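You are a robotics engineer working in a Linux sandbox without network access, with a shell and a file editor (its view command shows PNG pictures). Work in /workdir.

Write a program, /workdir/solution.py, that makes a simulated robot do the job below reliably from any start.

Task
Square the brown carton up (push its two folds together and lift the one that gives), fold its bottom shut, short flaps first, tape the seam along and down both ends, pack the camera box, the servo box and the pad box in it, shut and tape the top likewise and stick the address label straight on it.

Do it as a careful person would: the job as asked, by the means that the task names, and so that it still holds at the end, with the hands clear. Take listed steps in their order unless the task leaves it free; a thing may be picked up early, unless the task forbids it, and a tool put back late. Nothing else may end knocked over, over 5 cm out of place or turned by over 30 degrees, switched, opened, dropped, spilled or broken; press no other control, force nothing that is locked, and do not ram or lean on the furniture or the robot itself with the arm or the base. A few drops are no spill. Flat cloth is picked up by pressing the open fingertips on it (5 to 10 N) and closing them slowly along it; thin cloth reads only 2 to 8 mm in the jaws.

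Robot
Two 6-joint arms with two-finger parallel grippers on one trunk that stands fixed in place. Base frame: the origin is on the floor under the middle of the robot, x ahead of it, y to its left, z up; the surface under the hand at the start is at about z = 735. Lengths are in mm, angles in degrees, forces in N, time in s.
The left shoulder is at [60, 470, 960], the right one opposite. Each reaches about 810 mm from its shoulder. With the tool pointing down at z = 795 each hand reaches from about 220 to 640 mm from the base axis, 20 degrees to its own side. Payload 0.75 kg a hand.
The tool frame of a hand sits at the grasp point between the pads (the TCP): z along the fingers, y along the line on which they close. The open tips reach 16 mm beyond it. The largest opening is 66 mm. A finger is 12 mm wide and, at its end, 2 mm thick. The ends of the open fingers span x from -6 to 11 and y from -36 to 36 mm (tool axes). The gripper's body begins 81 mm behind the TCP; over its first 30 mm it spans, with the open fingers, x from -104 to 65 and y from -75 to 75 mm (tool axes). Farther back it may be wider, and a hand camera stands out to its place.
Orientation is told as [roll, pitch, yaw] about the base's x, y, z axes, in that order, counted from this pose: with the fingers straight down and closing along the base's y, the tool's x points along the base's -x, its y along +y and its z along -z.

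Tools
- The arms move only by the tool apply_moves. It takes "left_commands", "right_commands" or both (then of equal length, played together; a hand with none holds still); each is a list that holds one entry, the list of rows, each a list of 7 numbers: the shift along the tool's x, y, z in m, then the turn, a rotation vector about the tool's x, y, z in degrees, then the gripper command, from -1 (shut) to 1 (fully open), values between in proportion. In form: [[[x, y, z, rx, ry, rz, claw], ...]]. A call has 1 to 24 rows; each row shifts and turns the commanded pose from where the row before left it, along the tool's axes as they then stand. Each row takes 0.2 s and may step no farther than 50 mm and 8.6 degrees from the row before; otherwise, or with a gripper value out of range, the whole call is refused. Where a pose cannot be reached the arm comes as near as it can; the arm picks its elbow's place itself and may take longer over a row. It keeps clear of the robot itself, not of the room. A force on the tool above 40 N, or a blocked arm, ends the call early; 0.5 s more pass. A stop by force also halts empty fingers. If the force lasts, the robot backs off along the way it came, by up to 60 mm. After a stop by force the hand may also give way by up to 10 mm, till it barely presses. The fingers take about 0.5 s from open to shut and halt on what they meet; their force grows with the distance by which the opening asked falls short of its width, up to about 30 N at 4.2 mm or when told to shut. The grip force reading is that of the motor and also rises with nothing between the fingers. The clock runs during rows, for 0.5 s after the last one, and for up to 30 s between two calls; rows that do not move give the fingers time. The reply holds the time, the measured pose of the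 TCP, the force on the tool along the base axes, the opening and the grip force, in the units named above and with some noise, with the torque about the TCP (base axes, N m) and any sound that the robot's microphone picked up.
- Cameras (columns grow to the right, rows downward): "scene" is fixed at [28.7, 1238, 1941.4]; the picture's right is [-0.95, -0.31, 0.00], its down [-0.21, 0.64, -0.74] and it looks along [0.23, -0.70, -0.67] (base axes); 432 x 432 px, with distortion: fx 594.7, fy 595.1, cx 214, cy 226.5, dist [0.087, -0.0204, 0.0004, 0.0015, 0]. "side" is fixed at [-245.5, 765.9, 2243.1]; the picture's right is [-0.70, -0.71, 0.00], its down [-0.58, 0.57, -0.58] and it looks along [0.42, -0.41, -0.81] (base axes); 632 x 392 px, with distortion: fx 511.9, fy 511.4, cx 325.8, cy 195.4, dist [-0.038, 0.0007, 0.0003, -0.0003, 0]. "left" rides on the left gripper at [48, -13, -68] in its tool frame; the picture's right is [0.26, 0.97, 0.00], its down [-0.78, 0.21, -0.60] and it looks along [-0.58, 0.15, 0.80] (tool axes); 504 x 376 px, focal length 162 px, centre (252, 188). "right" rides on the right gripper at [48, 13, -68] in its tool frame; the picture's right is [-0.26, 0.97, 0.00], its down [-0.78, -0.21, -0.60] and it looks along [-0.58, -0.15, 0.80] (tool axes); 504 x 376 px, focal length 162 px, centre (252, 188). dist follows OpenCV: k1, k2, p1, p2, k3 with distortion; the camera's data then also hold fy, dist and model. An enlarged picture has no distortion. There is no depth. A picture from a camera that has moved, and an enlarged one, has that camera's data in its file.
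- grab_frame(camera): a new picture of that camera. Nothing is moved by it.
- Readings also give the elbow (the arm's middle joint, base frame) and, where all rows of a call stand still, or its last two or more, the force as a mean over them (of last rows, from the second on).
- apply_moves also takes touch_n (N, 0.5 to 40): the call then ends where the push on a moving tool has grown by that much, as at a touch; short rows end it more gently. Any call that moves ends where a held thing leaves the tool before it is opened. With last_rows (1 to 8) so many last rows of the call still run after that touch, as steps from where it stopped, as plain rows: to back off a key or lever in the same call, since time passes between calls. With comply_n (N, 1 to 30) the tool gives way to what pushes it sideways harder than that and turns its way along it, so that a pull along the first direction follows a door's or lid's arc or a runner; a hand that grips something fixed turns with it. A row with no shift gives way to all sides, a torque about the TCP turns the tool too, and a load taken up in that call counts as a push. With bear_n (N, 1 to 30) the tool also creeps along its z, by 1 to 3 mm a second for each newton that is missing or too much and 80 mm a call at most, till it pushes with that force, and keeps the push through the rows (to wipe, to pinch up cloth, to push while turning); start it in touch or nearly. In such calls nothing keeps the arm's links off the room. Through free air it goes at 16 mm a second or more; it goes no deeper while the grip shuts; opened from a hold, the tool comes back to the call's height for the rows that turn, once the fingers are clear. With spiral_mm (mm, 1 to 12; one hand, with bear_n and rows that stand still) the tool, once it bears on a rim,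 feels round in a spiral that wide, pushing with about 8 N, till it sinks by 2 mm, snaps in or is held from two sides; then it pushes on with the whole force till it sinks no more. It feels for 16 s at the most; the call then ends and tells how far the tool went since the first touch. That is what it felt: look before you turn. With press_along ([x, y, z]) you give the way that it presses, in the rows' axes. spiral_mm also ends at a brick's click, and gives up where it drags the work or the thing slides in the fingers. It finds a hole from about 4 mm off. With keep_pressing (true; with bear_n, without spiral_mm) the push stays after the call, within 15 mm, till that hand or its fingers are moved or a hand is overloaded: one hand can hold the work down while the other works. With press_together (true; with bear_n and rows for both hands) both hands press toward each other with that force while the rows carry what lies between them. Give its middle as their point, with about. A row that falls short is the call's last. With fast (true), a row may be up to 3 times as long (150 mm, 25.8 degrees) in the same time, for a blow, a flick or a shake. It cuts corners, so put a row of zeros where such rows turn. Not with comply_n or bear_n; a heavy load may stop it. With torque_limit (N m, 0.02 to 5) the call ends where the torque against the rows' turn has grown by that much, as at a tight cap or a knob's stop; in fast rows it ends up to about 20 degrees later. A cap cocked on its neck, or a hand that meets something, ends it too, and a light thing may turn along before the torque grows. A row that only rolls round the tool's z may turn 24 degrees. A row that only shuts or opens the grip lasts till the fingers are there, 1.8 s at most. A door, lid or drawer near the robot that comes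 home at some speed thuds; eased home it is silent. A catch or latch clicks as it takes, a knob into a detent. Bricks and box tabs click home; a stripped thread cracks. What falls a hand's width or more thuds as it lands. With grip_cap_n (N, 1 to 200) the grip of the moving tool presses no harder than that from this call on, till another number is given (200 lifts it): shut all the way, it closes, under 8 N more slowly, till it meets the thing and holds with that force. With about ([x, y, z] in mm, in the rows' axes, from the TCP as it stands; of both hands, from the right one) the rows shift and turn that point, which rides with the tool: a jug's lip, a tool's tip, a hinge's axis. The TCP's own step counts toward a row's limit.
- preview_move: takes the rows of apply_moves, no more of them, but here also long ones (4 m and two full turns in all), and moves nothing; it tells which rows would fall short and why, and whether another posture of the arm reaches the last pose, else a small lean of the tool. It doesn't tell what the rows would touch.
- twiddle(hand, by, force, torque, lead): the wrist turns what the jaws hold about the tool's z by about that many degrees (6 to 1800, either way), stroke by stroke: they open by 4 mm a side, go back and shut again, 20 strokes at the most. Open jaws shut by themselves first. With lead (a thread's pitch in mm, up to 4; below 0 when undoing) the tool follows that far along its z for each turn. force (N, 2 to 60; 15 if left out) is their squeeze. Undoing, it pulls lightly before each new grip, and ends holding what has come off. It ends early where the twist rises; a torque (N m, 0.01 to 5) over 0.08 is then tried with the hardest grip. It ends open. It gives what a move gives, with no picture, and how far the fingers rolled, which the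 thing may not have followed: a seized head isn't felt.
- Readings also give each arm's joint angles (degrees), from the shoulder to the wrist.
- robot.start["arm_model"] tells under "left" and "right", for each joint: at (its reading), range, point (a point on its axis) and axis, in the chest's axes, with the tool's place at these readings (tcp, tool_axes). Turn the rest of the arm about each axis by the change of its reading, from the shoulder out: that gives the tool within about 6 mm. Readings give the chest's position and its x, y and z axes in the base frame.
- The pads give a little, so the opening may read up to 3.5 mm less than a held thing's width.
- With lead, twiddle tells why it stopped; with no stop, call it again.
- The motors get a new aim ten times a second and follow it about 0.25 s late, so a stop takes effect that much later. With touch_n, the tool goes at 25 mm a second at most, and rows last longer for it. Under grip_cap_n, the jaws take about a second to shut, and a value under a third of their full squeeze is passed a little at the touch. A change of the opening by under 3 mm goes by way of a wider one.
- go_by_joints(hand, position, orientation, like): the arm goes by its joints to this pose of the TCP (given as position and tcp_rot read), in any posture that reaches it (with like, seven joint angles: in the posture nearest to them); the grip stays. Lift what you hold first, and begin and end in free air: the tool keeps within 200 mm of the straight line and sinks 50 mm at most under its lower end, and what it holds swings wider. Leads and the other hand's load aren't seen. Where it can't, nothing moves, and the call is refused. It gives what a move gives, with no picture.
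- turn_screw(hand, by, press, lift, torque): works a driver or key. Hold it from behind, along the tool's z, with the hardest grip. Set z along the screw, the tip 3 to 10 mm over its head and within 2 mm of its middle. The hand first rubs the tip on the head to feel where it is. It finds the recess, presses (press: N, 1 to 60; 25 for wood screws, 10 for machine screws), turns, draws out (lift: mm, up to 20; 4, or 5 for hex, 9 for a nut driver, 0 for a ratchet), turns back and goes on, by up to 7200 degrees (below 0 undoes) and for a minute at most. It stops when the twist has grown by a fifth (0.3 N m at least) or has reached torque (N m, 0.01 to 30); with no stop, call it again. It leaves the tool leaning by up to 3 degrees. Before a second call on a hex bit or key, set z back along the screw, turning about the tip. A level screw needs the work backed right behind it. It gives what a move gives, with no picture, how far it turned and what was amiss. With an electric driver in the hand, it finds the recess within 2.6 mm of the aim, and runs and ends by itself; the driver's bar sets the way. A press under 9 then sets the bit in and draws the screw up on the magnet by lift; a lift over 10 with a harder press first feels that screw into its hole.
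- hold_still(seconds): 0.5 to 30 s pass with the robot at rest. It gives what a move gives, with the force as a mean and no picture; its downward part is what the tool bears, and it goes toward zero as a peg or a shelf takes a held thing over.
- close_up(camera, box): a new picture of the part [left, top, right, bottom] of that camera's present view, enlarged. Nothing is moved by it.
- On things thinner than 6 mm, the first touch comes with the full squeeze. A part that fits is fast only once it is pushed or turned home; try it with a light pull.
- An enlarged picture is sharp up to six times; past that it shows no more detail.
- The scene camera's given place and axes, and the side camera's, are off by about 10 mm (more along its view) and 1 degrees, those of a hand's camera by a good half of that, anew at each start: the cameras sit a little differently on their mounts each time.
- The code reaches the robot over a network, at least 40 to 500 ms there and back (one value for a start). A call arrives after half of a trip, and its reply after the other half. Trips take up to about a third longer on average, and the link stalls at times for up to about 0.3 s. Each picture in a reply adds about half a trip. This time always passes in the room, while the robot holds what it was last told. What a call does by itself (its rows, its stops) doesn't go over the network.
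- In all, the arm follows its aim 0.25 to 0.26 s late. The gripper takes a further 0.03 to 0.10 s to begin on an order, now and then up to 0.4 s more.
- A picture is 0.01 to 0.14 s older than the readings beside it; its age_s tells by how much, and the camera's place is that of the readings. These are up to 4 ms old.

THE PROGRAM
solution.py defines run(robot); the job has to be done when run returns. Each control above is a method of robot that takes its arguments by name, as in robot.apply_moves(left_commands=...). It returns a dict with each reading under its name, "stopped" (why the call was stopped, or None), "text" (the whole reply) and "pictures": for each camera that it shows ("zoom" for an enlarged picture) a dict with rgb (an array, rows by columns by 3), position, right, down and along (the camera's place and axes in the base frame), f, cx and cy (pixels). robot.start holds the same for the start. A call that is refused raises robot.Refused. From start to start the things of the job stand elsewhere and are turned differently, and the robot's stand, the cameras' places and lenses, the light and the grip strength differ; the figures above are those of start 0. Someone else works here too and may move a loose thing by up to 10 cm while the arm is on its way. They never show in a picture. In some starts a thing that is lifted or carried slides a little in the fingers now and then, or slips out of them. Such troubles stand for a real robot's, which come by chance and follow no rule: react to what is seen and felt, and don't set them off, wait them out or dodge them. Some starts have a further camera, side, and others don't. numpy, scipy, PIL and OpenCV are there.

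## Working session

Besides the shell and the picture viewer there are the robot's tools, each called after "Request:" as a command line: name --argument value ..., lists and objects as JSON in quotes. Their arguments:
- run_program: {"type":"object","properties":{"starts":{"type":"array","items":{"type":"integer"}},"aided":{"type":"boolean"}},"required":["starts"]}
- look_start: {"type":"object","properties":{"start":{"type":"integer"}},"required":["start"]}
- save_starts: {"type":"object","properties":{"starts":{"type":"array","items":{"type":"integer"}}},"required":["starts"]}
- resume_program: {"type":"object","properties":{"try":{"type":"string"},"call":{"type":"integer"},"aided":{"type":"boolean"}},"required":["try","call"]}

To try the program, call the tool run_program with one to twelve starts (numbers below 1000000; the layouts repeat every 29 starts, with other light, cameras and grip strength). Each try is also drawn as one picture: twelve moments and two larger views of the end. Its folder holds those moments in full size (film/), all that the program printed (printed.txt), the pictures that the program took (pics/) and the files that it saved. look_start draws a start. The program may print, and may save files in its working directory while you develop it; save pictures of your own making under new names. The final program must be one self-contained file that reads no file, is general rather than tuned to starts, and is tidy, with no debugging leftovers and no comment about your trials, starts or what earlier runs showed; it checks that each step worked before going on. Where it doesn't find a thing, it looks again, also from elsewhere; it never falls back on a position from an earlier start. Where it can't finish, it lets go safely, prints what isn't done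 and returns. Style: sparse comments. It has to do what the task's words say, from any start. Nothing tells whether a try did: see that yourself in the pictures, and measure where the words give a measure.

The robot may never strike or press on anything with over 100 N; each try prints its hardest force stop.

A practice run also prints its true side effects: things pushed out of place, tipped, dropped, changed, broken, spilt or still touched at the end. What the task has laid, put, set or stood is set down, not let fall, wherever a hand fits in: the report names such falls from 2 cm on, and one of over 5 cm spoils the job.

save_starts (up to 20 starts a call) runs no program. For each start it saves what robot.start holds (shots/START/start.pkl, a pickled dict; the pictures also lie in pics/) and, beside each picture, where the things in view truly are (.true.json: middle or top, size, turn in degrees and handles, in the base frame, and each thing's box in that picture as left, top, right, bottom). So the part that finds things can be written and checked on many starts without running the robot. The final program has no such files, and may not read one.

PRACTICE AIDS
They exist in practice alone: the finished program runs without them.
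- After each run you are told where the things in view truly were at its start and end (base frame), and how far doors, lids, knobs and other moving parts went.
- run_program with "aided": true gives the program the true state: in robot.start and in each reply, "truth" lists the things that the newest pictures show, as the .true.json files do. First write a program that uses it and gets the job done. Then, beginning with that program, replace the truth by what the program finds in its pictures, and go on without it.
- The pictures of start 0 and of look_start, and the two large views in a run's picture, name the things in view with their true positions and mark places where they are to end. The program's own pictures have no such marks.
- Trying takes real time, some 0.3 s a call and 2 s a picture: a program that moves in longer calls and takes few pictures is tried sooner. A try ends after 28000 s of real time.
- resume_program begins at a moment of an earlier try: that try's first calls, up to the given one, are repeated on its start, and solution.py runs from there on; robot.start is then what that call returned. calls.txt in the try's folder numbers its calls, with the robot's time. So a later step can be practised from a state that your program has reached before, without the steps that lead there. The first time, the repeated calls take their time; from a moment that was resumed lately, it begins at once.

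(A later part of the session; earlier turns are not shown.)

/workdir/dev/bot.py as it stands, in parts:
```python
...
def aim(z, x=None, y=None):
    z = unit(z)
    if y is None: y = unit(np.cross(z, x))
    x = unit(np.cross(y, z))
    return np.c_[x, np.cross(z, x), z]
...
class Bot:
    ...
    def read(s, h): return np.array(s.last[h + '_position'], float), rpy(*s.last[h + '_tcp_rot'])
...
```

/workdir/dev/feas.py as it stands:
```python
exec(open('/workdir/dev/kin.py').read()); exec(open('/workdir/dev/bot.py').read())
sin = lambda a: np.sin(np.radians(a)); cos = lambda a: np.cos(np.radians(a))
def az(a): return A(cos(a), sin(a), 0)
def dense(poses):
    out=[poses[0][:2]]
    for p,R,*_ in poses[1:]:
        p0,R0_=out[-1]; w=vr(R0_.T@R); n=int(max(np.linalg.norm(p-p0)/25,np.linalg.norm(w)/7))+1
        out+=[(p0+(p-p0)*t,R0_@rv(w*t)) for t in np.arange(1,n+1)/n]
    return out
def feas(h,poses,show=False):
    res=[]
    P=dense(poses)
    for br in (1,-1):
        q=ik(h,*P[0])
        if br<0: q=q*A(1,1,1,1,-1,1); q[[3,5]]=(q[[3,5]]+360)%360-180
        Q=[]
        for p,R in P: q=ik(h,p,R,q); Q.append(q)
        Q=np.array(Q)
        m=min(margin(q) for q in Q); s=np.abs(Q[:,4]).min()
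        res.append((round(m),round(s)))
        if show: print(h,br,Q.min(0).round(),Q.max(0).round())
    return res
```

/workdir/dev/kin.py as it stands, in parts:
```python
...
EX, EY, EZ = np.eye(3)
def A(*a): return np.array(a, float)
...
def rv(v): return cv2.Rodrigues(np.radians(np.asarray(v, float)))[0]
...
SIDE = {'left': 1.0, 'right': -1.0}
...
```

View /tmp/m.png

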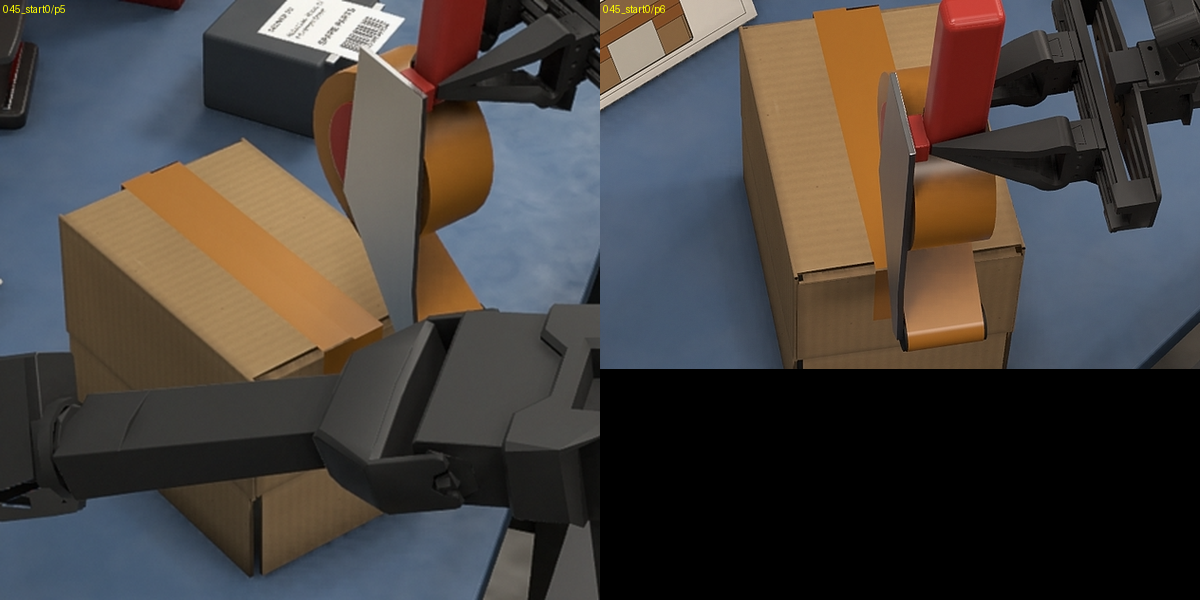

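```bash
cd /workdir; cat > /tmp/f1.py <<'E'
exec(open('/workdir/dev/feas.py').read())
def clamp(h,C,wa,roll,tilt,half=78.5):
    w=az(wa); i=-w*SIDE[h]
    R=rv(w*roll)@aim(i*cos(tilt)-EZ*sin(tilt),x=EZ)
    return C-i*(half+6*abs(sin(tilt)))-R@A(0,0,16),R
def path(h,C0,wa0,D,wa1,E,wa2,sg,t0,t1):
    P=[clamp(h,A(*C0,900),wa0,0,t0,120),clamp(h,A(*C0,853),wa0,0,t0),clamp(h,A(*D,920),wa1,0,t0)]
    for r in range(15,181,15): P.append(clamp(h,A(*D,920),wa1,sg*r,(t0 if r<90 else t1)*cos(r)))
    P+=[clamp(h,A(*E,795),wa2,sg*180,-t1),clamp(h,A(*E,830),wa2,sg*180,-t1,120)]
    return P
for C0 in ((430,0),(400,30),(450,-20)):
  for wa1 in (75,90,105):
    for sg in (1,-1):
      for t0,t1 in ((30,30),(45,30)):
        print(C0,wa1,sg,t0,[feas(h,path(h,C0,55,(400,20),wa1,(420,30),90,sg,t0,t1)) for h in SIDE])
feas('left',path('left',(430,0),55,(400,20),90,(420,30),90,1,40,30),True)
feas('right',path('right',(430,0),55,(400,20),90,(420,30),90,1,40,30),True)
feas('left',path('left',(430,0),55,(400,20),90,(420,30),90,-1,40,30),True)
feas('right',path('right',(430,0),55,(400,20),90,(420,30),90,-1,40,30),True)
E
python3 /tmp/f1.py
```

```text
(430, 0) 75 1 30 [[(-69, 52), (8, 52)], [(-60, 23), (2, 23)]]
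(430, 0) 75 1 45 [[(-69, 52), (10, 52)], [(-60, 4), (28, 4)]]
(430, 0) 75 -1 30 [[(8, 52), (-146, 52)], [(6, 23), (-141, 23)]]
(430, 0) 75 -1 45 [[(13, 43), (-146, 43)], [(-8, 4), (-141, 4)]]
(430, 0) 90 1 30 [[(-65, 44), (8, 44)], [(-69, 23), (2, 23)]]
(430, 0) 90 1 45 [[(-65, 44), (11, 44)], [(-69, 4), (28, 4)]]
(430, 0) 90 -1 30 [[(8, 44), (-146, 44)], [(6, 23), (-141, 23)]]
(430, 0) 90 -1 45 [[(13, 27), (-146, 27)], [(28, 4), (-141, 4)]]
(430, 0) 105 1 30 [[(-57, 30), (8, 30)], [(-73, 23), (2, 23)]]
(430, 0) 105 1 45 [[(-57, 29), (11, 29)], [(-73, 4), (13, 4)]]
(430, 0) 105 -1 30 [[(8, 30), (-146, 30)], [(6, 23), (-141, 23)]]
(430, 0) 105 -1 45 [[(1, 10), (-146, 10)], [(22, 4), (-141, 4)]]
(400, 30) 75 1 30 [[(-69, 52), (12, 52)], [(-95, 22), (-240, 22)]]
(400, 30) 75 1 45 [[(-69, 52), (10, 52)], [(10, 1), (-60, 1)]]
(400, 30) 75 -1 30 [[(18, 52), (-146, 52)], [(-95, 22), (-60, 22)]]
(400, 30) 75 -1 45 [[(23, 43), (-146, 43)], [(-141, 1), (-8, 1)]]
(400, 30) 90 1 30 [[(-65, 44), (12, 44)], [(-107, 22), (-249, 22)]]
(400, 30) 90 1 45 [[(-65, 44), (18, 44)], [(10, 1), (-69, 1)]]
(400, 30) 90 -1 30 [[(18, 44), (-146, 44)], [(-107, 22), (-69, 22)]]
(400, 30) 90 -1 45 [[(23, 27), (-146, 27)], [(-141, 1), (9, 1)]]
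(400, 30) 105 1 30 [[(-57, 30), (12, 30)], [(-118, 22), (-253, 22)]]
(400, 30) 105 1 45 [[(-57, 29), (18, 29)], [(10, 1), (-73, 1)]]
(400, 30) 105 -1 30 [[(18, 30), (-146, 30)], [(-118, 22), (-73, 22)]]
(400, 30) 105 -1 45 [[(1, 10), (-146, 10)], [(-141, 1), (9, 1)]]
(450, -20) 75 1 30 [[(-69, 52), (-9, 52)], [(-60, 24), (7, 24)]]
(450, -20) 75 1 45 [[(-69, 52), (-3, 52)], [(-60, 7), (28, 7)]]
(450, -20) 75 -1 30 [[(-9, 52), (-146, 52)], [(13, 24), (-141, 24)]]
(450, -20) 75 -1 45 [[(-3, 43), (-146, 43)], [(-8, 6), (-141, 6)]]
(450, -20) 90 1 30 [[(-65, 44), (-9, 44)], [(-69, 24), (7, 24)]]
(450, -20) 90 1 45 [[(-65, 44), (-3, 44)], [(-69, 7), (28, 7)]]
(450, -20) 90 -1 30 [[(-9, 44), (-146, 44)], [(15, 24), (-141, 24)]]
(450, -20) 90 -1 45 [[(-3, 27), (-146, 27)], [(28, 7), (-141, 7)]]
(450, -20) 105 1 30 [[(-57, 30), (-9, 30)], [(-73, 24), (7, 24)]]
(450, -20) 105 1 45 [[(-57, 29), (-3, 29)], [(-73, 7), (13, 7)]]
(450, -20) 105 -1 30 [[(-9, 30), (-146, 30)], [(15, 24), (-141, 24)]]
(450, -20) 105 -1 45 [[(-3, 10), (-146, 10)], [(22, 7), (-141, 7)]]
left 1 [20. 17. 38. 49. 44. 72.] [ 31.  58. 125. 125.  95. 240.]
left -1 [  20.   17.   38. -131.  -95. -108.] [ 31.  58. 125. -55. -44.  60.]
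right 1 [27.  7. 90. 63.  7. 19.] [ 50.  42. 128. 157.  77. 244.]
right -1 [  27.    7.   90. -117.  -77. -161.] [ 50.  42. 128. -23.  -7.  64.]
left 1 [  20.   13.   38.   49.   32. -141.] [ 34.  58. 127. 130.  95.  78.]
left -1 [  20.   13.   38. -131.  -95. -321.] [  34.   58.  127.  -50.  -32. -102.]
right 1 [  27.    7.   96.   64.    7. -136.] [ 50.  42. 128. 157.  76.  82.]
right -1 [  27.    7.   96. -116.  -76. -316.] [ 50.  42. 128. -23.  -7. -98.]
```

```bash
cd /workdir; ls; ls dev; wc -l dev/*.py; cat dev/mk.sh; cat dev/kin.py
```

```text
__pycache__
dev
pics
runs
shots
solution.py
start0
an1.py
an2.py
an3.py
an4.py
an5.py
an6.py
bot.py
dry.py
e1.py
e2.py
e3.py
e4.py
feas.py
fitk.py
fitk2.py
gmap.py
gun1.py
job.py
jt.py
kin.py
lay.py
lg.sh
lib0.py
mk.sh
mont.py
ortho.py
vis0.py
wrap.py
   30 dev/an1.py
   39 dev/an2.py
   11 dev/an3.py
   34 dev/an4.py
   48 dev/an5.py
   34 dev/an6.py
  163 dev/bot.py
   25 dev/dry.py
   28 dev/e1.py
   28 dev/e2.py
   35 dev/e3.py
   34 dev/e4.py
   22 dev/feas.py
   21 dev/fitk.py
   22 dev/fitk2.py
   23 dev/gmap.py
   27 dev/gun1.py
  212 dev/job.py
    8 dev/jt.py
   55 dev/kin.py
    6 dev/lay.py
   55 dev/lib0.py
   18 dev/mont.py
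   21 dev/ortho.py
   73 dev/vis0.py
   32 dev/wrap.py
 1104 total
#!/bin/bash
# mk.sh "stage1;stage2" [run-prefix call]
cd /workdir
R=None
if [ -n "$2" ]; then R="'$(ls /workdir/runs/$2*/ck_$(printf %03d $3).pkl | head -1)'"; fi
cat dev/kin.py dev/bot.py ${PARTS:-dev/job.py} dev/wrap.py > solution.py
echo "STAGES = '''$1'''.split(';')" >> solution.py
echo "RESUME = $R" >> solution.py
python3 -m py_compile solution.py && echo built $R
import time, pickle
import numpy as np
import cv2
from PIL import Image
from scipy.spatial.transform import Rotation as Rot
np.set_printoptions(precision=1, suppress=True, linewidth=200)
R0 = np.diag([-1.0, 1.0, -1.0])
EX, EY, EZ = np.eye(3)
def A(*a): return np.array(a, float)
def unit(v): return np.asarray(v, float) / np.linalg.norm(v)
def rpy(r, p, y): return Rot.from_euler('xyz', [r, p, y], degrees=True).as_matrix() @ R0
def to_rpy(R): return Rot.from_matrix(R @ R0).as_euler('xyz', degrees=True)
def rv(v): return cv2.Rodrigues(np.radians(np.asarray(v, float)))[0]
def vr(R): return np.degrees(Rot.from_matrix(R).as_rotvec())
def rx(a): return rv([a, 0, 0])
def ry(a): return rv([0, a, 0])
def rz(a): return rv([0, 0, a])
SIDE = {'left': 1.0, 'right': -1.0}
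UPPER, FORE, HAND = np.hypot(59.55, 300), 300.0, 200.0
BEND = np.degrees(np.arctan2(59.55, 300))
QLO, QHI = A(-175, -104, 2, -175, -105, -175), A(175, 70, 178, 175, 126, 175)
TOOL = np.array([[0, 0, 1.0], [0, 1, 0], [-1, 0, 0]])
def shoulder(h): return A(60, 470 * SIDE[h], 960)
def chain(h, q):
    m = -SIDE[h]
    S = shoulder(h)
    R1 = rz(m * q[0]); R2 = R1 @ ry(q[1])
    E = S + R2 @ A(59.55, 0, 300)
    R3 = R2 @ ry(q[2] - 90)
    W = E + R3 @ A(FORE, 0, 0)
    R4 = R3 @ rx(m * q[3]); R5 = R4 @ ry(q[4]); R6 = R5 @ rx(m * q[5])
    axes = np.array([m * EZ, R1[:, 1], R1[:, 1], m * R3[:, 0], R4[:, 1], m * R5[:, 0]])
    return W + HAND * R6[:, 0], R6 @ TOOL, axes, np.array([S, S, E, W, W, W])
def fk(h, q): return chain(h, q)[:2]
def ik(h, p, R, near=None):
    m = -SIDE[h]
    w = p - HAND * R[:, 2] - shoulder(h)
    r, d = np.hypot(w[0], w[1]), np.linalg.norm(w)
    yaw = np.degrees(np.arctan2(w[1], w[0]))
    c = (UPPER ** 2 + d * d - FORE ** 2) / (2 * UPPER * d)
    up = np.degrees(np.arctan2(r, w[2]) - np.arccos(np.clip(c, -1, 1)))
    e = UPPER * A(np.sin(np.radians(up)), np.cos(np.radians(up)))
    q2 = up - BEND
    q3 = np.degrees(np.arctan2(r - e[0], w[2] - e[1])) - q2
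    M = (rz(yaw) @ ry(q2 + q3 - 90)).T @ R @ TOOL.T
    b = np.degrees(np.arccos(np.clip(M[0, 0], -1, 1)))
    a = np.degrees(np.arctan2(M[1, 0], -M[2, 0])); g = np.degrees(np.arctan2(M[0, 1], M[0, 2]))
    wrap = lambda x: (x + 180) % 360 - 180
    sols = [A(m * yaw, q2, q3, m * a, b, m * g), A(m * yaw, q2, q3, m * wrap(a + 180), -b, m * wrap(g + 180))]
    if near is None: return sols[0]
    for s in sols: s[3:] = near[3:] + wrap(s[3:] - near[3:])
    return min(sols, key=lambda s: np.abs(s - near).sum())
def margin(q): return min((q - QLO).min(), (QHI - q).min())
def log(*a):
    with open('log.txt', 'a') as f: print(*a, file=f)
```

```bash
cd /workdir; cat dev/bot.py; cat dev/wrap.py
```

```text
TABLE = 735.0
def aim(z, x=None, y=None):
    z = unit(z)
    if y is None: y = unit(np.cross(z, x))
    x = unit(np.cross(y, z))
    return np.c_[x, np.cross(z, x), z]
def levers(h, q):
    p, R, ax, pt = chain(h, q)
    G = np.zeros(6)
    for c, n in ((pt[2], 2), (pt[3], 3), (p - 100 * R[:, 2] - 10 * R[:, 0], 6)):
        G[:n] += (ax[:n] * np.cross(c - pt[:n], -EZ)).sum(1) / 1000
    return G
GIVE = A(.35, .28, .12, .8, .3, 4)
def droop(h, q, load=None):
    G = levers(h, q); T = np.zeros(6)
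    if load is not None:
        p, R, ax, pt = chain(h, q)
        T = (ax * np.cross(p + R @ load[1] - pt, -EZ * load[0])).sum(1) / 1000
    return G * A(0, 1.05, .5, 5, 3, 0) + A(.04, .2, .1, 0, -.08, .1) + GIVE * T, A(.22, .4 + .75 * abs(G[1]) + .13 * abs(T[1]), .5, .22, .32, .3)
class Stop(Exception): pass
class Arm:
    def __init__(s, h, q):
        s.h, s.off, s.mount, s.shift = h, np.zeros(6), np.zeros(6), np.zeros(3)
        s.q = q.copy(); s.cmd = fk(h, q); s.way = np.zeros(6); s.trim = np.zeros(6); s.grip = 1.0; s.load = None; s.push = np.zeros(3); s.point = A(0, 0, 16)
    def true(s, q):
        p, R = fk(s.h, q + s.off)
        return p + s.shift, R
    @property
    def goal(s): return s.true(s.q)
    def solve(s, p, R, near=None):
        near = s.q if near is None else near
        q = ik(s.h, p - s.shift, R, near + s.off) - s.off
        if margin(q) < 1.5 or np.linalg.norm(s.true(q)[0] - p) > 1:
            raise Stop(f'{s.h} hand cannot reach {p} {to_rpy(R)} {q}')
        return q
    def row(s, q, grip, push=None):
        d = q - s.q
        if push is not None: s.push = push
        p, R, ax, pt = chain(s.h, q)
        lead = GIVE * (ax * np.cross(p + R @ s.point - pt, s.push)).sum(1) / 1000
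        s.way = np.clip(s.way + d / .15, -1, 1); s.trim *= np.exp(-np.abs(d) / 10); s.q = q; s.grip = grip
        sag, rub = droop(s.h, q, s.load)
        p, R = fk(s.h, np.clip(q - sag + rub * s.way + s.trim + lead, QLO + .3, QHI - .3))
        p0, Ra = s.cmd
        d, w = Ra.T @ (p - p0), vr(Ra.T @ R)
        d *= min(1, 49.5 / max(np.linalg.norm(d), 1e-9)); w *= min(1, 8.55 / max(np.linalg.norm(w), 1e-9))
        s.cmd = (p0 + Ra @ d, Ra @ rv(w))
        return [*map(float, d / 1000), *map(float, w), float(grip)]
def claw(mm): return float(np.clip(mm / 33 - 1, -1, 1))
class Bot:
    def __init__(s, robot):
        s.r, s.last = robot, robot.start
        s.arm = {h: Arm(h, s.joints(h)) for h in SIDE}
    def joints(s, h): return np.delete(np.array(s.last[h + '_joint angles'], float), 2)
    def read(s, h): return np.array(s.last[h + '_position'], float), rpy(*s.last[h + '_tcp_rot'])
    def fine(s, h): return ik(h, *s.read(h), s.joints(h))
    def pose(s, h): return s.arm[h].true(s.fine(h))
    def force(s, h): return np.array(s.last[h + '_force'], float)
    def opening(s, h): return s.last[h + '_opening']
    def jump(s, h, p, R, like=None):
        a = s.arm[h]
        q = a.solve(p, R, ik(h, p, R) if like is None else like)
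        a.way = np.sign(q - s.joints(h)); a.trim[:] = 0; a.q = q; a.push = np.zeros(3)
        sag, rub = droop(h, q, a.load)
        a.cmd = fk(h, q - sag + rub * a.way)
        s.last = s.r.go_by_joints(hand=h, position=a.cmd[0].tolist(), orientation=to_rpy(a.cmd[1]).tolist(), like=np.insert(q, 2, 0).tolist())
        s.note('jump', [h])
    def posture(s, h, poses):
        path = [poses[0][:2]]
        for p, R, *_ in poses[1:]:
            p0, Ra = path[-1]; w = vr(Ra.T @ R); n = int(max(np.linalg.norm(p - p0) / 40, np.linalg.norm(w) / 12)) + 1
            path += [(p0 + (p - p0) * t, Ra @ rv(w * t)) for t in np.arange(1, n + 1) / n]
        q = ik(h, *path[0]); other = q * A(1, 1, 1, 1, -1, 1); other[[3, 5]] = other[[3, 5]] % 360 - 180
        best = []
        for q0 in (q, other):
            q, ease = q0, 99
            for p, R in path:
                q = ik(h, p, R, q); ease = min(ease, margin(q), abs(q[4]), q[2] - 14)
            best.append((ease, q0))
        log('   posture', h, [(round(e), q.round()) for e, q in best])
        return max(best, key=lambda b: b[0])
    def note(s, tag, hands):
        for h in hands:
            p, R = s.pose(h); g = s.arm[h].goal; a = s.arm[h]
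            with open('rec.txt', 'a') as f: print(h, tag, int(bool(s.last['stopped'])), *np.r_[ik(h, *a.cmd, a.q), s.fine(h), a.q, a.way, s.force(h), s.last[h + '_moment'], s.opening(h)].round(3), file=f)
            log('%.0f' % s.last['time_s'], tag, h[0], g[0], 'err', p - g[0], vr(R @ g[1].T), 'F', s.force(h), 'op', s.opening(h), s.fine(h) - s.arm[h].q if np.abs(s.fine(h) - s.arm[h].q).max() > 4 else '', (s.last['stopped'] or '')[:90], 'REACH' if 'reach' in s.last['text'] else '')
    def play(s, tracks, **kw):
        n = max(map(len, tracks.values()))
        Q = {}
        for h, t in tracks.items():
            a = s.arm[h]; q = a.q; Q[h] = []
            for p, R, *rest in t + t[-1:] * (n - len(t)):
                q = a.solve(p, R, q); Q[h].append((q, *rest))
        return s.send(Q, **kw)
    def swing(s, h, *postures, speed=200):
        a = s.arm[h]; Q = [a.q]
        for q1 in postures:
            q0 = Q[-1]; F = [fk(h, q0 + t * (q1 - q0)) for t in np.linspace(0, 1, 9)]
            n = int(8 * max(max(np.linalg.norm(u[0] - v[0]) / (speed * .2), np.linalg.norm(vr(u[1].T @ v[1])) / 7.5) for u, v in zip(F, F[1:]))) + 1
            n = max(n, int(np.abs(q1 - q0).max() / 10) + 1)
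            Q += [q0 + t * (q1 - q0) for t in np.arange(1, n + 1) / n]
        return s.send({h: [(q, a.grip) for q in Q[1:]]})
    def send(s, Q, **kw):
        for i in range(0, max(map(len, Q.values())), 24):
            rows = {h + '_commands': [[s.arm[h].row(*e) for e in Q[h][i:i + 24]]] for h in Q}
            s.last = s.r.apply_moves(**rows, **kw)
            s.note('move', Q)
            if s.last['stopped']:
                for h in Q:
                    a = s.arm[h]; a.q = s.fine(h); a.cmd = s.read(h); a.trim[:] = 0
                return False
        return True
    def go(s, *legs, speed=150, **kw):
        # each leg: {hand: (position, orientation[, opening])}
        hands = {h for leg in legs for h in leg}
        now = {h: (*s.arm[h].goal, s.arm[h].grip, s.arm[h].push) for h in hands}
        tracks = {h: [] for h in hands}
        for leg in legs:
            to = dict(now)
            for h, t in leg.items():
                to[h] = (np.asarray(t[0], float), now[h][1] if t[1] is None else t[1], claw(t[2]) if len(t) > 2 and t[2] is not None else now[h][2], t[3] if len(t) > 3 else np.zeros(3))
            w = {h: vr(now[h][1].T @ to[h][1]) for h in hands}
            n = int(max(max(np.linalg.norm(to[h][0] - now[h][0]) / (speed * .2), np.linalg.norm(w[h]) / min(7, speed / 12), np.linalg.norm(to[h][3] - now[h][3]) / 4) for h in hands)) + 1
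            for h in hands:
                for t in np.arange(1, n + 1) / n:
                    tracks[h].append((now[h][0] + t * (to[h][0] - now[h][0]), now[h][1] @ rv(t * w[h]), to[h][2], now[h][3] + t * (to[h][3] - now[h][3])))
            now = to
        return s.play(tracks, **kw)
    def settle(s, *hands, tol=1.5, tries=3):
        for _ in range(tries):
            hands = [h for h in hands if np.linalg.norm(s.pose(h)[0] - s.arm[h].goal[0]) > tol or np.linalg.norm(vr(s.pose(h)[1].T @ s.arm[h].goal[1])) > tol * .7]
            if not hands: return
            rows = {}
            for h in hands:
                a = s.arm[h]; e = a.q - s.fine(h)
                big = np.abs(e) > .1
                a.trim += .8 * e * big
                a.way = np.where(big & (e * a.way < 0), a.way + .6 * (np.sign(e) - a.way), a.way)
                rows[h + '_commands'] = [[a.row(a.q, a.grip)]]
            s.last = s.r.apply_moves(**rows); s.note('settle', hands)
    def jaws(s, rows=3, **mm):
        kw = {k: mm.pop(k) for k in list(mm) if k not in SIDE}
        for h in mm: s.arm[h].grip = claw(mm[h])
        s.last = s.r.apply_moves(**{h + '_commands': [[[0, 0, 0, 0, 0, 0, s.arm[h].grip]] * rows] for h in mm}, **kw)
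        s.note('jaws', mm)
    def snap(s, cam, name, P=None, half=200):
        if P is None: r = s.r.grab_frame(camera=cam); p = r['pictures'][cam]
        else:
            p = s.cam0.get(cam)
            if p is None: p = s.r.grab_frame(camera=cam)['pictures'][cam]
            d = np.array(P) - p['position']; z = d @ p['along']
            u, v = p['cx'] + p['f'] * (d @ p['right']) / z, p['cy'] + p['f'] * (d @ p['down']) / z
            k = half * p['f'] / z
            H, W = p['rgb'].shape[:2]
            r = s.r.close_up(camera=cam, box=[int(max(0, u - k)), int(max(0, v - k * H / W)), int(min(W, u + k)), int(min(H, v + k * H / W))]); p = r['pictures']['zoom']
        Image.fromarray(p['rgb']).save(name + '.png')
        if 'truth' in r:
            T = {t['name'].replace('brown carton ', ''): t for t in r['truth']}
            s.T = {**getattr(s, 'T', {}), **T}
            c = T.get('brown carton')
            log('   truth', name, (c['centre'], c['yaw'], c['tilt']) if c else '', {''.join(w[0] for w in k.split()) if 'bottom' not in k and 'top' not in k else k[0] + k.split()[1][0].upper(): t['now'] for k, t in T.items() if 'now' in t and 'punch' not in k})
        return p

# ---- development wrapper (checkpoints) ----
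class Counter:
    def __init__(s, r): s.r, s.n, s.start, s.Refused = r, 0, r.start, r.Refused
    def __getattr__(s, k):
        f = getattr(s.r, k)
        def call(**kw):
            out = f(**kw); s.n += 1
            t = out.get('text', '')
            extra = [l for l in t.split('\n') if l and not l.startswith(('left', 'right', 'time', 'chest'))]
            if extra and k not in ('close_up', 'grab_frame'): log('   SAID', s.n, extra)
            return out
        return call
def run(robot):
    import traceback
    robot = Counter(robot)
    job = Job(robot)
    todo = list(STAGES)
    if RESUME:
        ck = pickle.load(open(RESUME, 'rb'))
        robot.n = ck.pop('_n')
        for h, d in ck.pop('_arms').items(): job.arm[h].__dict__.update(d)
        job.__dict__.update(ck)
    for name in todo:
        log('=====', name, 'call', robot.n)
        try: eval('job.' + name + ('' if '(' in name else '()'))
        except Exception:
            log(traceback.format_exc()); break
        ck = {k: v for k, v in job.__dict__.items() if k not in ('r', 'arm', 'last')}
        ck['_n'] = robot.n; ck['_arms'] = {h: a.__dict__ for h, a in job.arm.items()}
        pickle.dump(ck, open('ck_%03d.pkl' % robot.n, 'wb'))
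        log('===== done', name, 'call', robot.n)
```

```bash
cd /workdir; cat dev/job.py; cat /tmp/f1.py; cat dev/feas.py
```

```text
L, R_ = 'left', 'right'
sin = lambda a: np.sin(np.radians(a)); cos = lambda a: np.cos(np.radians(a))
def az(a): return A(cos(a), sin(a), 0)
class Job(Bot):
    def __init__(s, robot):
        Bot.__init__(s, robot)
        s.cam0 = {k: {a: b for a, b in v.items()} for k, v in robot.start.get('pictures', {}).items() if k not in SIDE}
        s.arm[L].off = A(.88, 1.06, -.39, -3.02, .74, -.27); s.arm[R_].off = A(-.58, 0, .33, 2.47, -1.09, 4.35)
        s.arm[L].shift = A(0, 0, 5.9)
    def locate(s, name, P, half=300):
        s.snap('side', name, P, half)
        t = s.T['brown carton']
        return A(*t['centre']), t['yaw']
    def square(s):
        c, yaw = A(361, 96, TABLE), -94.4
        e = az(yaw); f = np.cross(EZ, e); F0 = c - 110 * e; K = c + 110 * e
        RL = aim(e * sin(43) - EZ * cos(43), x=-f); RR = aim(-e * sin(30) - EZ * cos(30), x=e)
        left = lambda P: (P - RL @ A(0, 2, 16), RL, 0)
        right = lambda P: (P - RR @ A(-6, 0, 16), RR, 0)
        arc = lambda th, r=138: K + 3.5 * EZ + r * (cos(th) * e + sin(th) * EZ)
        s.jump(R_, *right(arc(2, 170) + 40 * EZ)[:2]); s.jump(L, *left(F0 - 15 * e + 40 * EZ)[:2])
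        s.go({R_: right(arc(2, 170)), L: left(F0 - 15 * e + EZ)}, speed=40)
        s.go({R_: right(arc(2)), L: left(F0 + 6 * e + EZ)}, speed=25)
        s.go(*[{R_: right(arc(t))} for t in (6, 10, 15, 20)], speed=30)
        s.go(*[{R_: right(arc(t) + 3 * (sin(t) * e - cos(t) * EZ)), L: left(F0 + EZ)} for t in range(25, 91, 5)], speed=80)
        s.go({L: left(F0 - 70 * e + 20 * EZ)}, {L: left(F0 - 130 * e + 200 * EZ)})
        s.go(*[{R_: right(arc(t))} for t in (*range(95, 140, 5), 137)], speed=80)
        s.last = s.r.hold_still(seconds=8)
        s.locate('sq0', c + 80 * EZ)
        s.go(*[{R_: right(arc(t))} for t in range(130, 84, -5)], {R_: right(arc(75, 200))}, speed=60)
        s.locate('sq1', c + 80 * EZ)
    def clamp(s, C, e, half, roll, tilt, gap):
        out = {}
        for h in SIDE:
            i = e * SIDE[h]
            R = rv(e * roll) @ aim(i * cos(tilt) - EZ * sin(tilt), x=EZ)
            out[h] = (C - i * (half + gap) - R @ A(6, 0, 16), R, 66)
        return out
    def tumble(s):
        c, yaw = s.locate('t0', A(400, 50, 800))
        e = az(yaw); C = A(c[0], c[1], TABLE + 75) + 3 * e
        k = lambda P, roll, gap, e=e: s.clamp(P, e, 110, roll, 35, gap)
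        for h in SIDE: s.jump(h, *k(C + 50 * EZ, 30, 50)[h][:2])
        s.go(k(C, 30, 25), k(C, 30, 8))
        s.go(k(C, 30, -7), speed=30)
        s.locate('t1', C)
        D = A(410, 30, TABLE + 170)
        s.go(k(C + 60 * EZ, 30, -7), *[k(D, r, -7) for r in (20, 0, -20, -40, -60)], speed=100)
        s.locate('t2', D)
        D[2] = TABLE + 126
        s.go(k(D, -60, -7), speed=50)
        s.locate('t3', D)
        s.go(k(D, -60, 15), speed=40); s.go(k(D + 80 * EZ, -30, 100))
        s.locate('t4', D)
    def flaptest(s):
        C = A(417.5, 27.5, 908); e = az(-96); w = np.cross(EZ, e)
        def tip(h, th, r):
            i = e * SIDE[h]; R = aim(i * sin(25) - EZ * cos(25), x=EZ)
            P = C - 111.5 * i + r * (i * sin(th) + EZ * cos(th)) + 2 * (EZ * sin(th) - i * cos(th))
            return P - R @ A(0, 0, 16), R, 0
        both = lambda a, b, r=45: {L: tip(L, a, r), R_: tip(R_, b, r)}
        s.go(both(-50, -50, 70))
        s.go(*[both(t * 88, t * 120) for t in np.linspace(0, 1, 8)], speed=80)
        s.locate('f0', C)
        s.go(both(60, 80), both(0, 30, 70), speed=100); s.locate('f1', C)
        s.go(both(50, 60), both(70, 90), both(88, 120), speed=80); s.last = s.r.hold_still(seconds=5); s.locate('f2', C)
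        s.go(both(60, 80), both(0, 30, 70), speed=100); s.locate('f3', C)
        s.go(both(50, 60), both(70, 90), both(88, 120), speed=80); s.last = s.r.hold_still(seconds=20); s.locate('f4', C)
        s.go(both(60, 80), both(0, 30, 70), speed=100); s.locate('f5', C)
        s.last = s.r.hold_still(seconds=20); s.locate('f6', C)
    def frame(s, name):
        c, yaw = s.locate(name, getattr(s, 'C', A(420, 20, 0)) * A(1, 1, 0) + 880 * EZ, 260)
        s.e = az(yaw); s.w = np.cross(EZ, s.e); s.yaw = yaw
        th = s.T['left wall']['now']
        s.C = A(c[0], c[1], 0) + 76.75 * (s.w * sin(th) + s.e * cos(th))
    def turn(s, to=(425, -10), yaw=-32):
        s.frame('y0')
        def pinch(C, a, up=0, g=40):
            e = az(a); w = np.cross(EZ, e)
            return C + 76.75 * w - 60 * e + (968 + up) * EZ, aim(e * sin(50) - EZ * cos(50), y=w), g
        s.go({R_: (A(400, -200, 1050), None)})
        s.go({L: (A(430, 200, 1060), None)}); s.jump(L, *pinch(s.C, s.yaw, 80)[:2]); s.go({L: pinch(s.C, s.yaw, 60)}, {L: pinch(s.C, s.yaw)})
        s.jaws(left=0); s.snap('side', 'y1', s.C + 880 * EZ, 260)
        D = A(*to, 0)
        s.go(*[{L: pinch(s.C + t * (D - s.C), s.yaw + t * (yaw - s.yaw), 2, 0)} for t in np.linspace(0, 1, 8)], speed=80)
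        s.jaws(left=40); s.go({L: pinch(D, yaw, 70)})
        s.frame('y2')
    def longs(s, top=911.5):
        s.frame('l0')
        C, e, w = s.C + top * EZ, s.e, s.w
        def tip(h, th, r=55):
            i = -w * SIDE[h]; R = aim((rz(50) @ i if h == L else rz(-20) @ i) * sin(50 if h == L else 30) - EZ * cos(50 if h == L else 30), x=EZ * SIDE[h] * -1)
            P = C - 76.75 * i + r * (i * sin(th) + EZ * cos(th)) + 2 * (EZ * sin(th) - i * cos(th))
            return P - R @ A(0, 0, 16), R, 0
        both = lambda a, r=55: {h: tip(h, a, r) for h in SIDE}
        for h in SIDE:
            poses = [(tip(h, -40, 90)[0] + 50 * EZ, tip(h, 0)[1]), tip(h, -30, 65), tip(h, 92)]
            s.jump(h, *poses[0], like=s.posture(h, poses)[1])
        s.go(both(-30, 65))
        for k, t in enumerate((20, 45, 70, 92)):
            s.go(both(t - 12), both(t), speed=60); s.frame('l1%d' % k)
            if k == 1 and s.T['front bottom flap']['now'] < 20: raise Stop('jam')
        s.last = s.r.hold_still(seconds=5)
        s.go(both(60), both(0, 80), speed=100); s.frame('l2')
    def shorts(s, top=908):
        s.frame('h0')
        C, e, w = s.C + top * EZ, s.e, s.w
        def tip(h, a, z):
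            i = e * SIDE[h]; R = aim(i * sin(12) - EZ * cos(12), x=-w)
            return C - i * (111.5 - a) + z * EZ - R @ A(0, 0, 16), R, 0
        both = lambda a, z: {h: tip(h, a, z) for h in SIDE}
        for h in SIDE: s.jump(h, *tip(h, -55, 70)[:2])
        s.go(both(-45, 55))
        s.go(both(10, 50), both(32, 25), both(33, 0), speed=80); s.frame('h1')
        s.go(both(24, -22), speed=40); s.frame('h2')
        s.go(both(18, -34), speed=40); s.frame('h3')
        s.go(both(12, -42), speed=40); s.frame('h4')
        s.last = s.r.hold_still(seconds=8)
        s.go(both(30, -5), both(20, 90), speed=100); s.frame('h5')
    def take_gun(s):
        s.go({L: (A(380, 200, 1040), None)})
        G = A(433, -275, 764); Rg = rz(-5); g = A(-35, -15.5, 0); Rt = R0 @ rz(180)
        grip = G + Rg @ g; RR = Rg @ Rt
        s.jump(R_, grip + 120 * EZ, RR); s.go({R_: (grip + 40 * EZ, RR, 45)}, {R_: (grip, RR, 45)}, speed=80)
        s.jaws(right=0, rows=4)
        s.snap(R_, 'g0')
        s.HR, s.Hp = Rt.T, -Rt.T @ g
        s.go({R_: (grip + 170 * EZ, RR)}, speed=200)
        s.top = 913.3
        path = [s.gun(170, 60, 0), s.gun(140, -45, 0), s.gun(125, 12, 0), s.gun(0, 12, 20), s.gun(-125, 12, 58), s.gun(-125, -50, 58), s.gun(-125, -50, 20)]
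        q = s.arm[R_].solve(*path[0], s.posture(R_, path)[1])
        s.swing(R_, A(25, -5, 105, -25, 10, -20), q)
        s.inhand('g1'); s.snap(R_, 'g2')
    def gun(s, a, z, lean, side=0):
        d = -s.e; n = s.w
        x = -EZ * cos(lean) - d * sin(lean); Rw = np.c_[x, np.cross(-n, x), -n]; R = Rw @ s.HR.T
        return s.C + a * s.e + side * s.w + (s.top + z) * EZ - Rw @ A(142, -49, 0) - R @ s.Hp, R
    def inhand(s, name):
        s.snap('side', name, s.C + 1000 * EZ, 330); t = s.T['red tape gun']; p, R = s.pose(R_)
        v = R.T @ (A(*t['handles'][0]) - t['centre']); x = unit(-v * A(1, 0, 1)); s.HR = np.c_[x, -EY, np.cross(x, -EY)]; s.Hp = R.T @ (A(*t['centre']) - p)
        log('inhand', vr(R0 @ rz(180) @ s.HR), s.Hp, 'twist %.1f' % (np.degrees(np.arctan2(v[1], np.hypot(v[0], v[2]))) - 10.4), t['tilt'])
    def holder(s, a, z, g=66):
        R = aim(rz(-10) @ s.e * sin(45) - EZ * cos(45), x=-EZ)
        return s.C + a * s.e + (s.top + z) * EZ - R @ A(6, 0, 16), R, g
    def hold(s):
        s.frame('k0')
        path = [s.holder(-45, 80), s.holder(-45, -10)]
        s.jump(L, *path[0][:2], like=s.posture(L, path)[1]); s.go({L: s.holder(-45, 60)})
        s.go({L: s.holder(-45, -10)}, speed=50)
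        s.frame('k1')
    def tape(s):
        lift = 7
        G = lambda a, z, l: {R_: s.gun(a, z + lift, l)}
        P = s.C + 110 * s.e + s.top * EZ
        s.go(G(150, 20, -3), G(145, -40, -3)); s.inhand('p0'); s.go(G(140, -40, -3))
        s.go(G(117, -40, -3), speed=25); s.snap('side', 'p1', P, 150)
        s.go(G(117, 0, -3), speed=25); s.snap('side', 'p2', P, 150)
        s.go(G(117, 6, 0), G(108, 2, 0), G(90, -2, 0), speed=25); s.snap('side', 'p3', P, 150)
        s.go(G(20, -2, 5), speed=40); s.snap('side', 'p4', P, 150); s.snap('scene', 'p5', P, 150); s.inhand('p6')
    def tape2(s):
        G = lambda a, z, l: {R_: s.gun(a, z + 10, l)}
        P = s.C + 60 * s.e + s.top * EZ
        s.go(G(100, 50, 10)); s.inhand('p0')
        for z in (25, 15, 10, 5, 0): s.go(G(100, z, 10), speed=25)
        s.snap('scene', 'p1', P, 120)
        for a in (80, 60, 40): s.go(G(a, 0, 10), speed=30)
        s.snap('scene', 'p2', P, 120)
        s.go(G(40, 30, 10), speed=30); s.snap('scene', 'p3', P, 120)
        s.go(G(60, 70, 10), speed=30); s.snap('scene', 'p4', P, 120)
        s.go(G(130, 90, 10), speed=50); s.snap('scene', 'p5', P, 120); s.snap('side', 'p6', P, 150)
        s.go({L: s.holder(-45, 70)}, speed=50); s.go({L: (A(330, 200, 1030), None)}); s.snap('side', 'p7', P, 150)
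        log(list(s.T))
    def G(s, a, z, l, fe=0, fz=0, twist=0):
        p, R = s.gun(a, z, l)
        return {R_: (p, rv(-s.w * twist) @ R, None, fe * s.e + fz * EZ)}
    def tape5(s):
        a = s.arm[R_]; a.load = (4.2, A(60, 0, 0)); G = s.G
        P = s.C + s.top * EZ
        s.go({L: (*s.holder(-45, -3), -25 * EZ)}, speed=30); s.frame('q0')
        l = -30
        s.go(G(160, 40, -5), G(150, -42, l)); s.inhand('p0'); a.point = s.Hp + s.HR @ A(142, -49, 0); s.go(G(135, -42, l), speed=50)
        s.go(G(125, -42, l), G(125, -42, l, -5.5, 0, -5), speed=25); s.frame('q0')
        for z in (-35, -28, -21, -14, -7): s.go(G(125, z, l, -5.5, 0, -5), speed=25)
        s.go(G(127, -7, l), speed=25); s.frame('q0')
        s.go(G(127, 18, -20), G(105, 18, 0), speed=40); s.snap('scene', 'p1', P + 90 * s.e, 120)
        s.go(G(105, 12, 0), G(105, 12, 0, 0, -8), speed=25)
        for x, l in ((95, 2), (85, 4), (75, 6), (65, 8)): s.go(G(x, 12, l, 0, -8), speed=30)
        s.snap('scene', 'p2', P + 90 * s.e, 120); s.frame('q0')
    def side(s, up, f=0):
        R = aim(rz(-45) @ s.e * sin(48) - EZ * cos(48), x=-EZ)
        return {L: (s.C + 20 * s.e + 48 * s.w + (s.top + up) * EZ - R @ A(6, 0, 16), R, 0, -f * EZ)}
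    def tape6(s):
        G = s.G; P = s.C + s.top * EZ
        s.go({L: s.holder(-45, 0)}, {L: s.holder(-60, 40)}, speed=60); s.frame('q1')
        p, R, g, f = s.side(60)[L]
        s.go({L: (p + 80 * s.w - 60 * s.e, R, 0)})
        for x, l in ((30, 10), (0, 12), (-40, 15), (-80, 20), (-105, 25)): s.go(G(x, 12, l, 0, -8), speed=40)
        s.frame('q2'); s.snap('scene', 'p3', P, 150)
    def tape6b(s):
        G = s.G; P = s.C + s.top * EZ
        s.go(s.side(30), s.side(0), s.side(-3, 20), speed=80)
        s.go(G(-108, 14, 30), G(-130, 14, 50), G(-130, -16, 60), speed=40)
        s.go(G(-125, -16, 60), G(-125, -16, 60, 5.5, 0, 5), speed=25)
        for z in (-22, -28, -34, -40, -46, -52, -58, -64): s.go(G(-125, z, 60, 5.5, 0, 5), speed=25)
        s.frame('q3')
        s.go(G(-130, -64, 60), speed=40)
        for a in (-150, -165, -180, -195, -210, -225):
            s.go(G(a, -50, 40), speed=60)
            if 'snap' in s.last['text']: break
        s.go(G(-190, 60, 10)); s.go(s.side(0), s.side(60)); s.go({L: (A(480, 330, 1000), None)})
        s.snap('scene', 'p5', P - 50 * s.e, 200); s.snap('side', 'p6', P - 50 * s.e, 200)
exec(open('/workdir/dev/feas.py').read())
def clamp(h,C,wa,roll,tilt,half=78.5):
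    w=az(wa); i=-w*SIDE[h]
    R=rv(w*roll)@aim(i*cos(tilt)-EZ*sin(tilt),x=EZ)
    return C-i*(half+6*abs(sin(tilt)))-R@A(0,0,16),R
def path(h,C0,wa0,D,wa1,E,wa2,sg,t0,t1):
    P=[clamp(h,A(*C0,900),wa0,0,t0,120),clamp(h,A(*C0,853),wa0,0,t0),clamp(h,A(*D,920),wa1,0,t0)]
    for r in range(15,181,15): P.append(clamp(h,A(*D,920),wa1,sg*r,(t0 if r<90 else t1)*cos(r)))
    P+=[clamp(h,A(*E,795),wa2,sg*180,-t1),clamp(h,A(*E,830),wa2,sg*180,-t1,120)]
    return P
for C0 in ((430,0),(400,30),(450,-20)):
  for wa1 in (75,90,105):
    for sg in (1,-1):
      for t0,t1 in ((30,30),(45,30)):
        print(C0,wa1,sg,t0,[feas(h,path(h,C0,55,(400,20),wa1,(420,30),90,sg,t0,t1)) for h in SIDE])
feas('left',path('left',(430,0),55,(400,20),90,(420,30),90,1,40,30),True)
feas('right',path('right',(430,0),55,(400,20),90,(420,30),90,1,40,30),True)
feas('left',path('left',(430,0),55,(400,20),90,(420,30),90,-1,40,30),True)
feas('right',path('right',(430,0),55,(400,20),90,(420,30),90,-1,40,30),True)
exec(open('/workdir/dev/kin.py').read()); exec(open('/workdir/dev/bot.py').read())
sin = lambda a: np.sin(np.radians(a)); cos = lambda a: np.cos(np.radians(a))
def az(a): return A(cos(a), sin(a), 0)
def dense(poses):
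    out=[poses[0][:2]]
    for p,R,*_ in poses[1:]:
        p0,R0_=out[-1]; w=vr(R0_.T@R); n=int(max(np.linalg.norm(p-p0)/25,np.linalg.norm(w)/7))+1
        out+=[(p0+(p-p0)*t,R0_@rv(w*t)) for t in np.arange(1,n+1)/n]
    return out
def feas(h,poses,show=False):
    res=[]
    P=dense(poses)
    for br in (1,-1):
        q=ik(h,*P[0])
        if br<0: q=q*A(1,1,1,1,-1,1); q[[3,5]]=(q[[3,5]]+360)%360-180
        Q=[]
        for p,R in P: q=ik(h,p,R,q); Q.append(q)
        Q=np.array(Q)
        m=min(margin(q) for q in Q); s=np.abs(Q[:,4]).min()
        res.append((round(m),round(s)))
        if show: print(h,br,Q.min(0).round(),Q.max(0).round())
    return res
```

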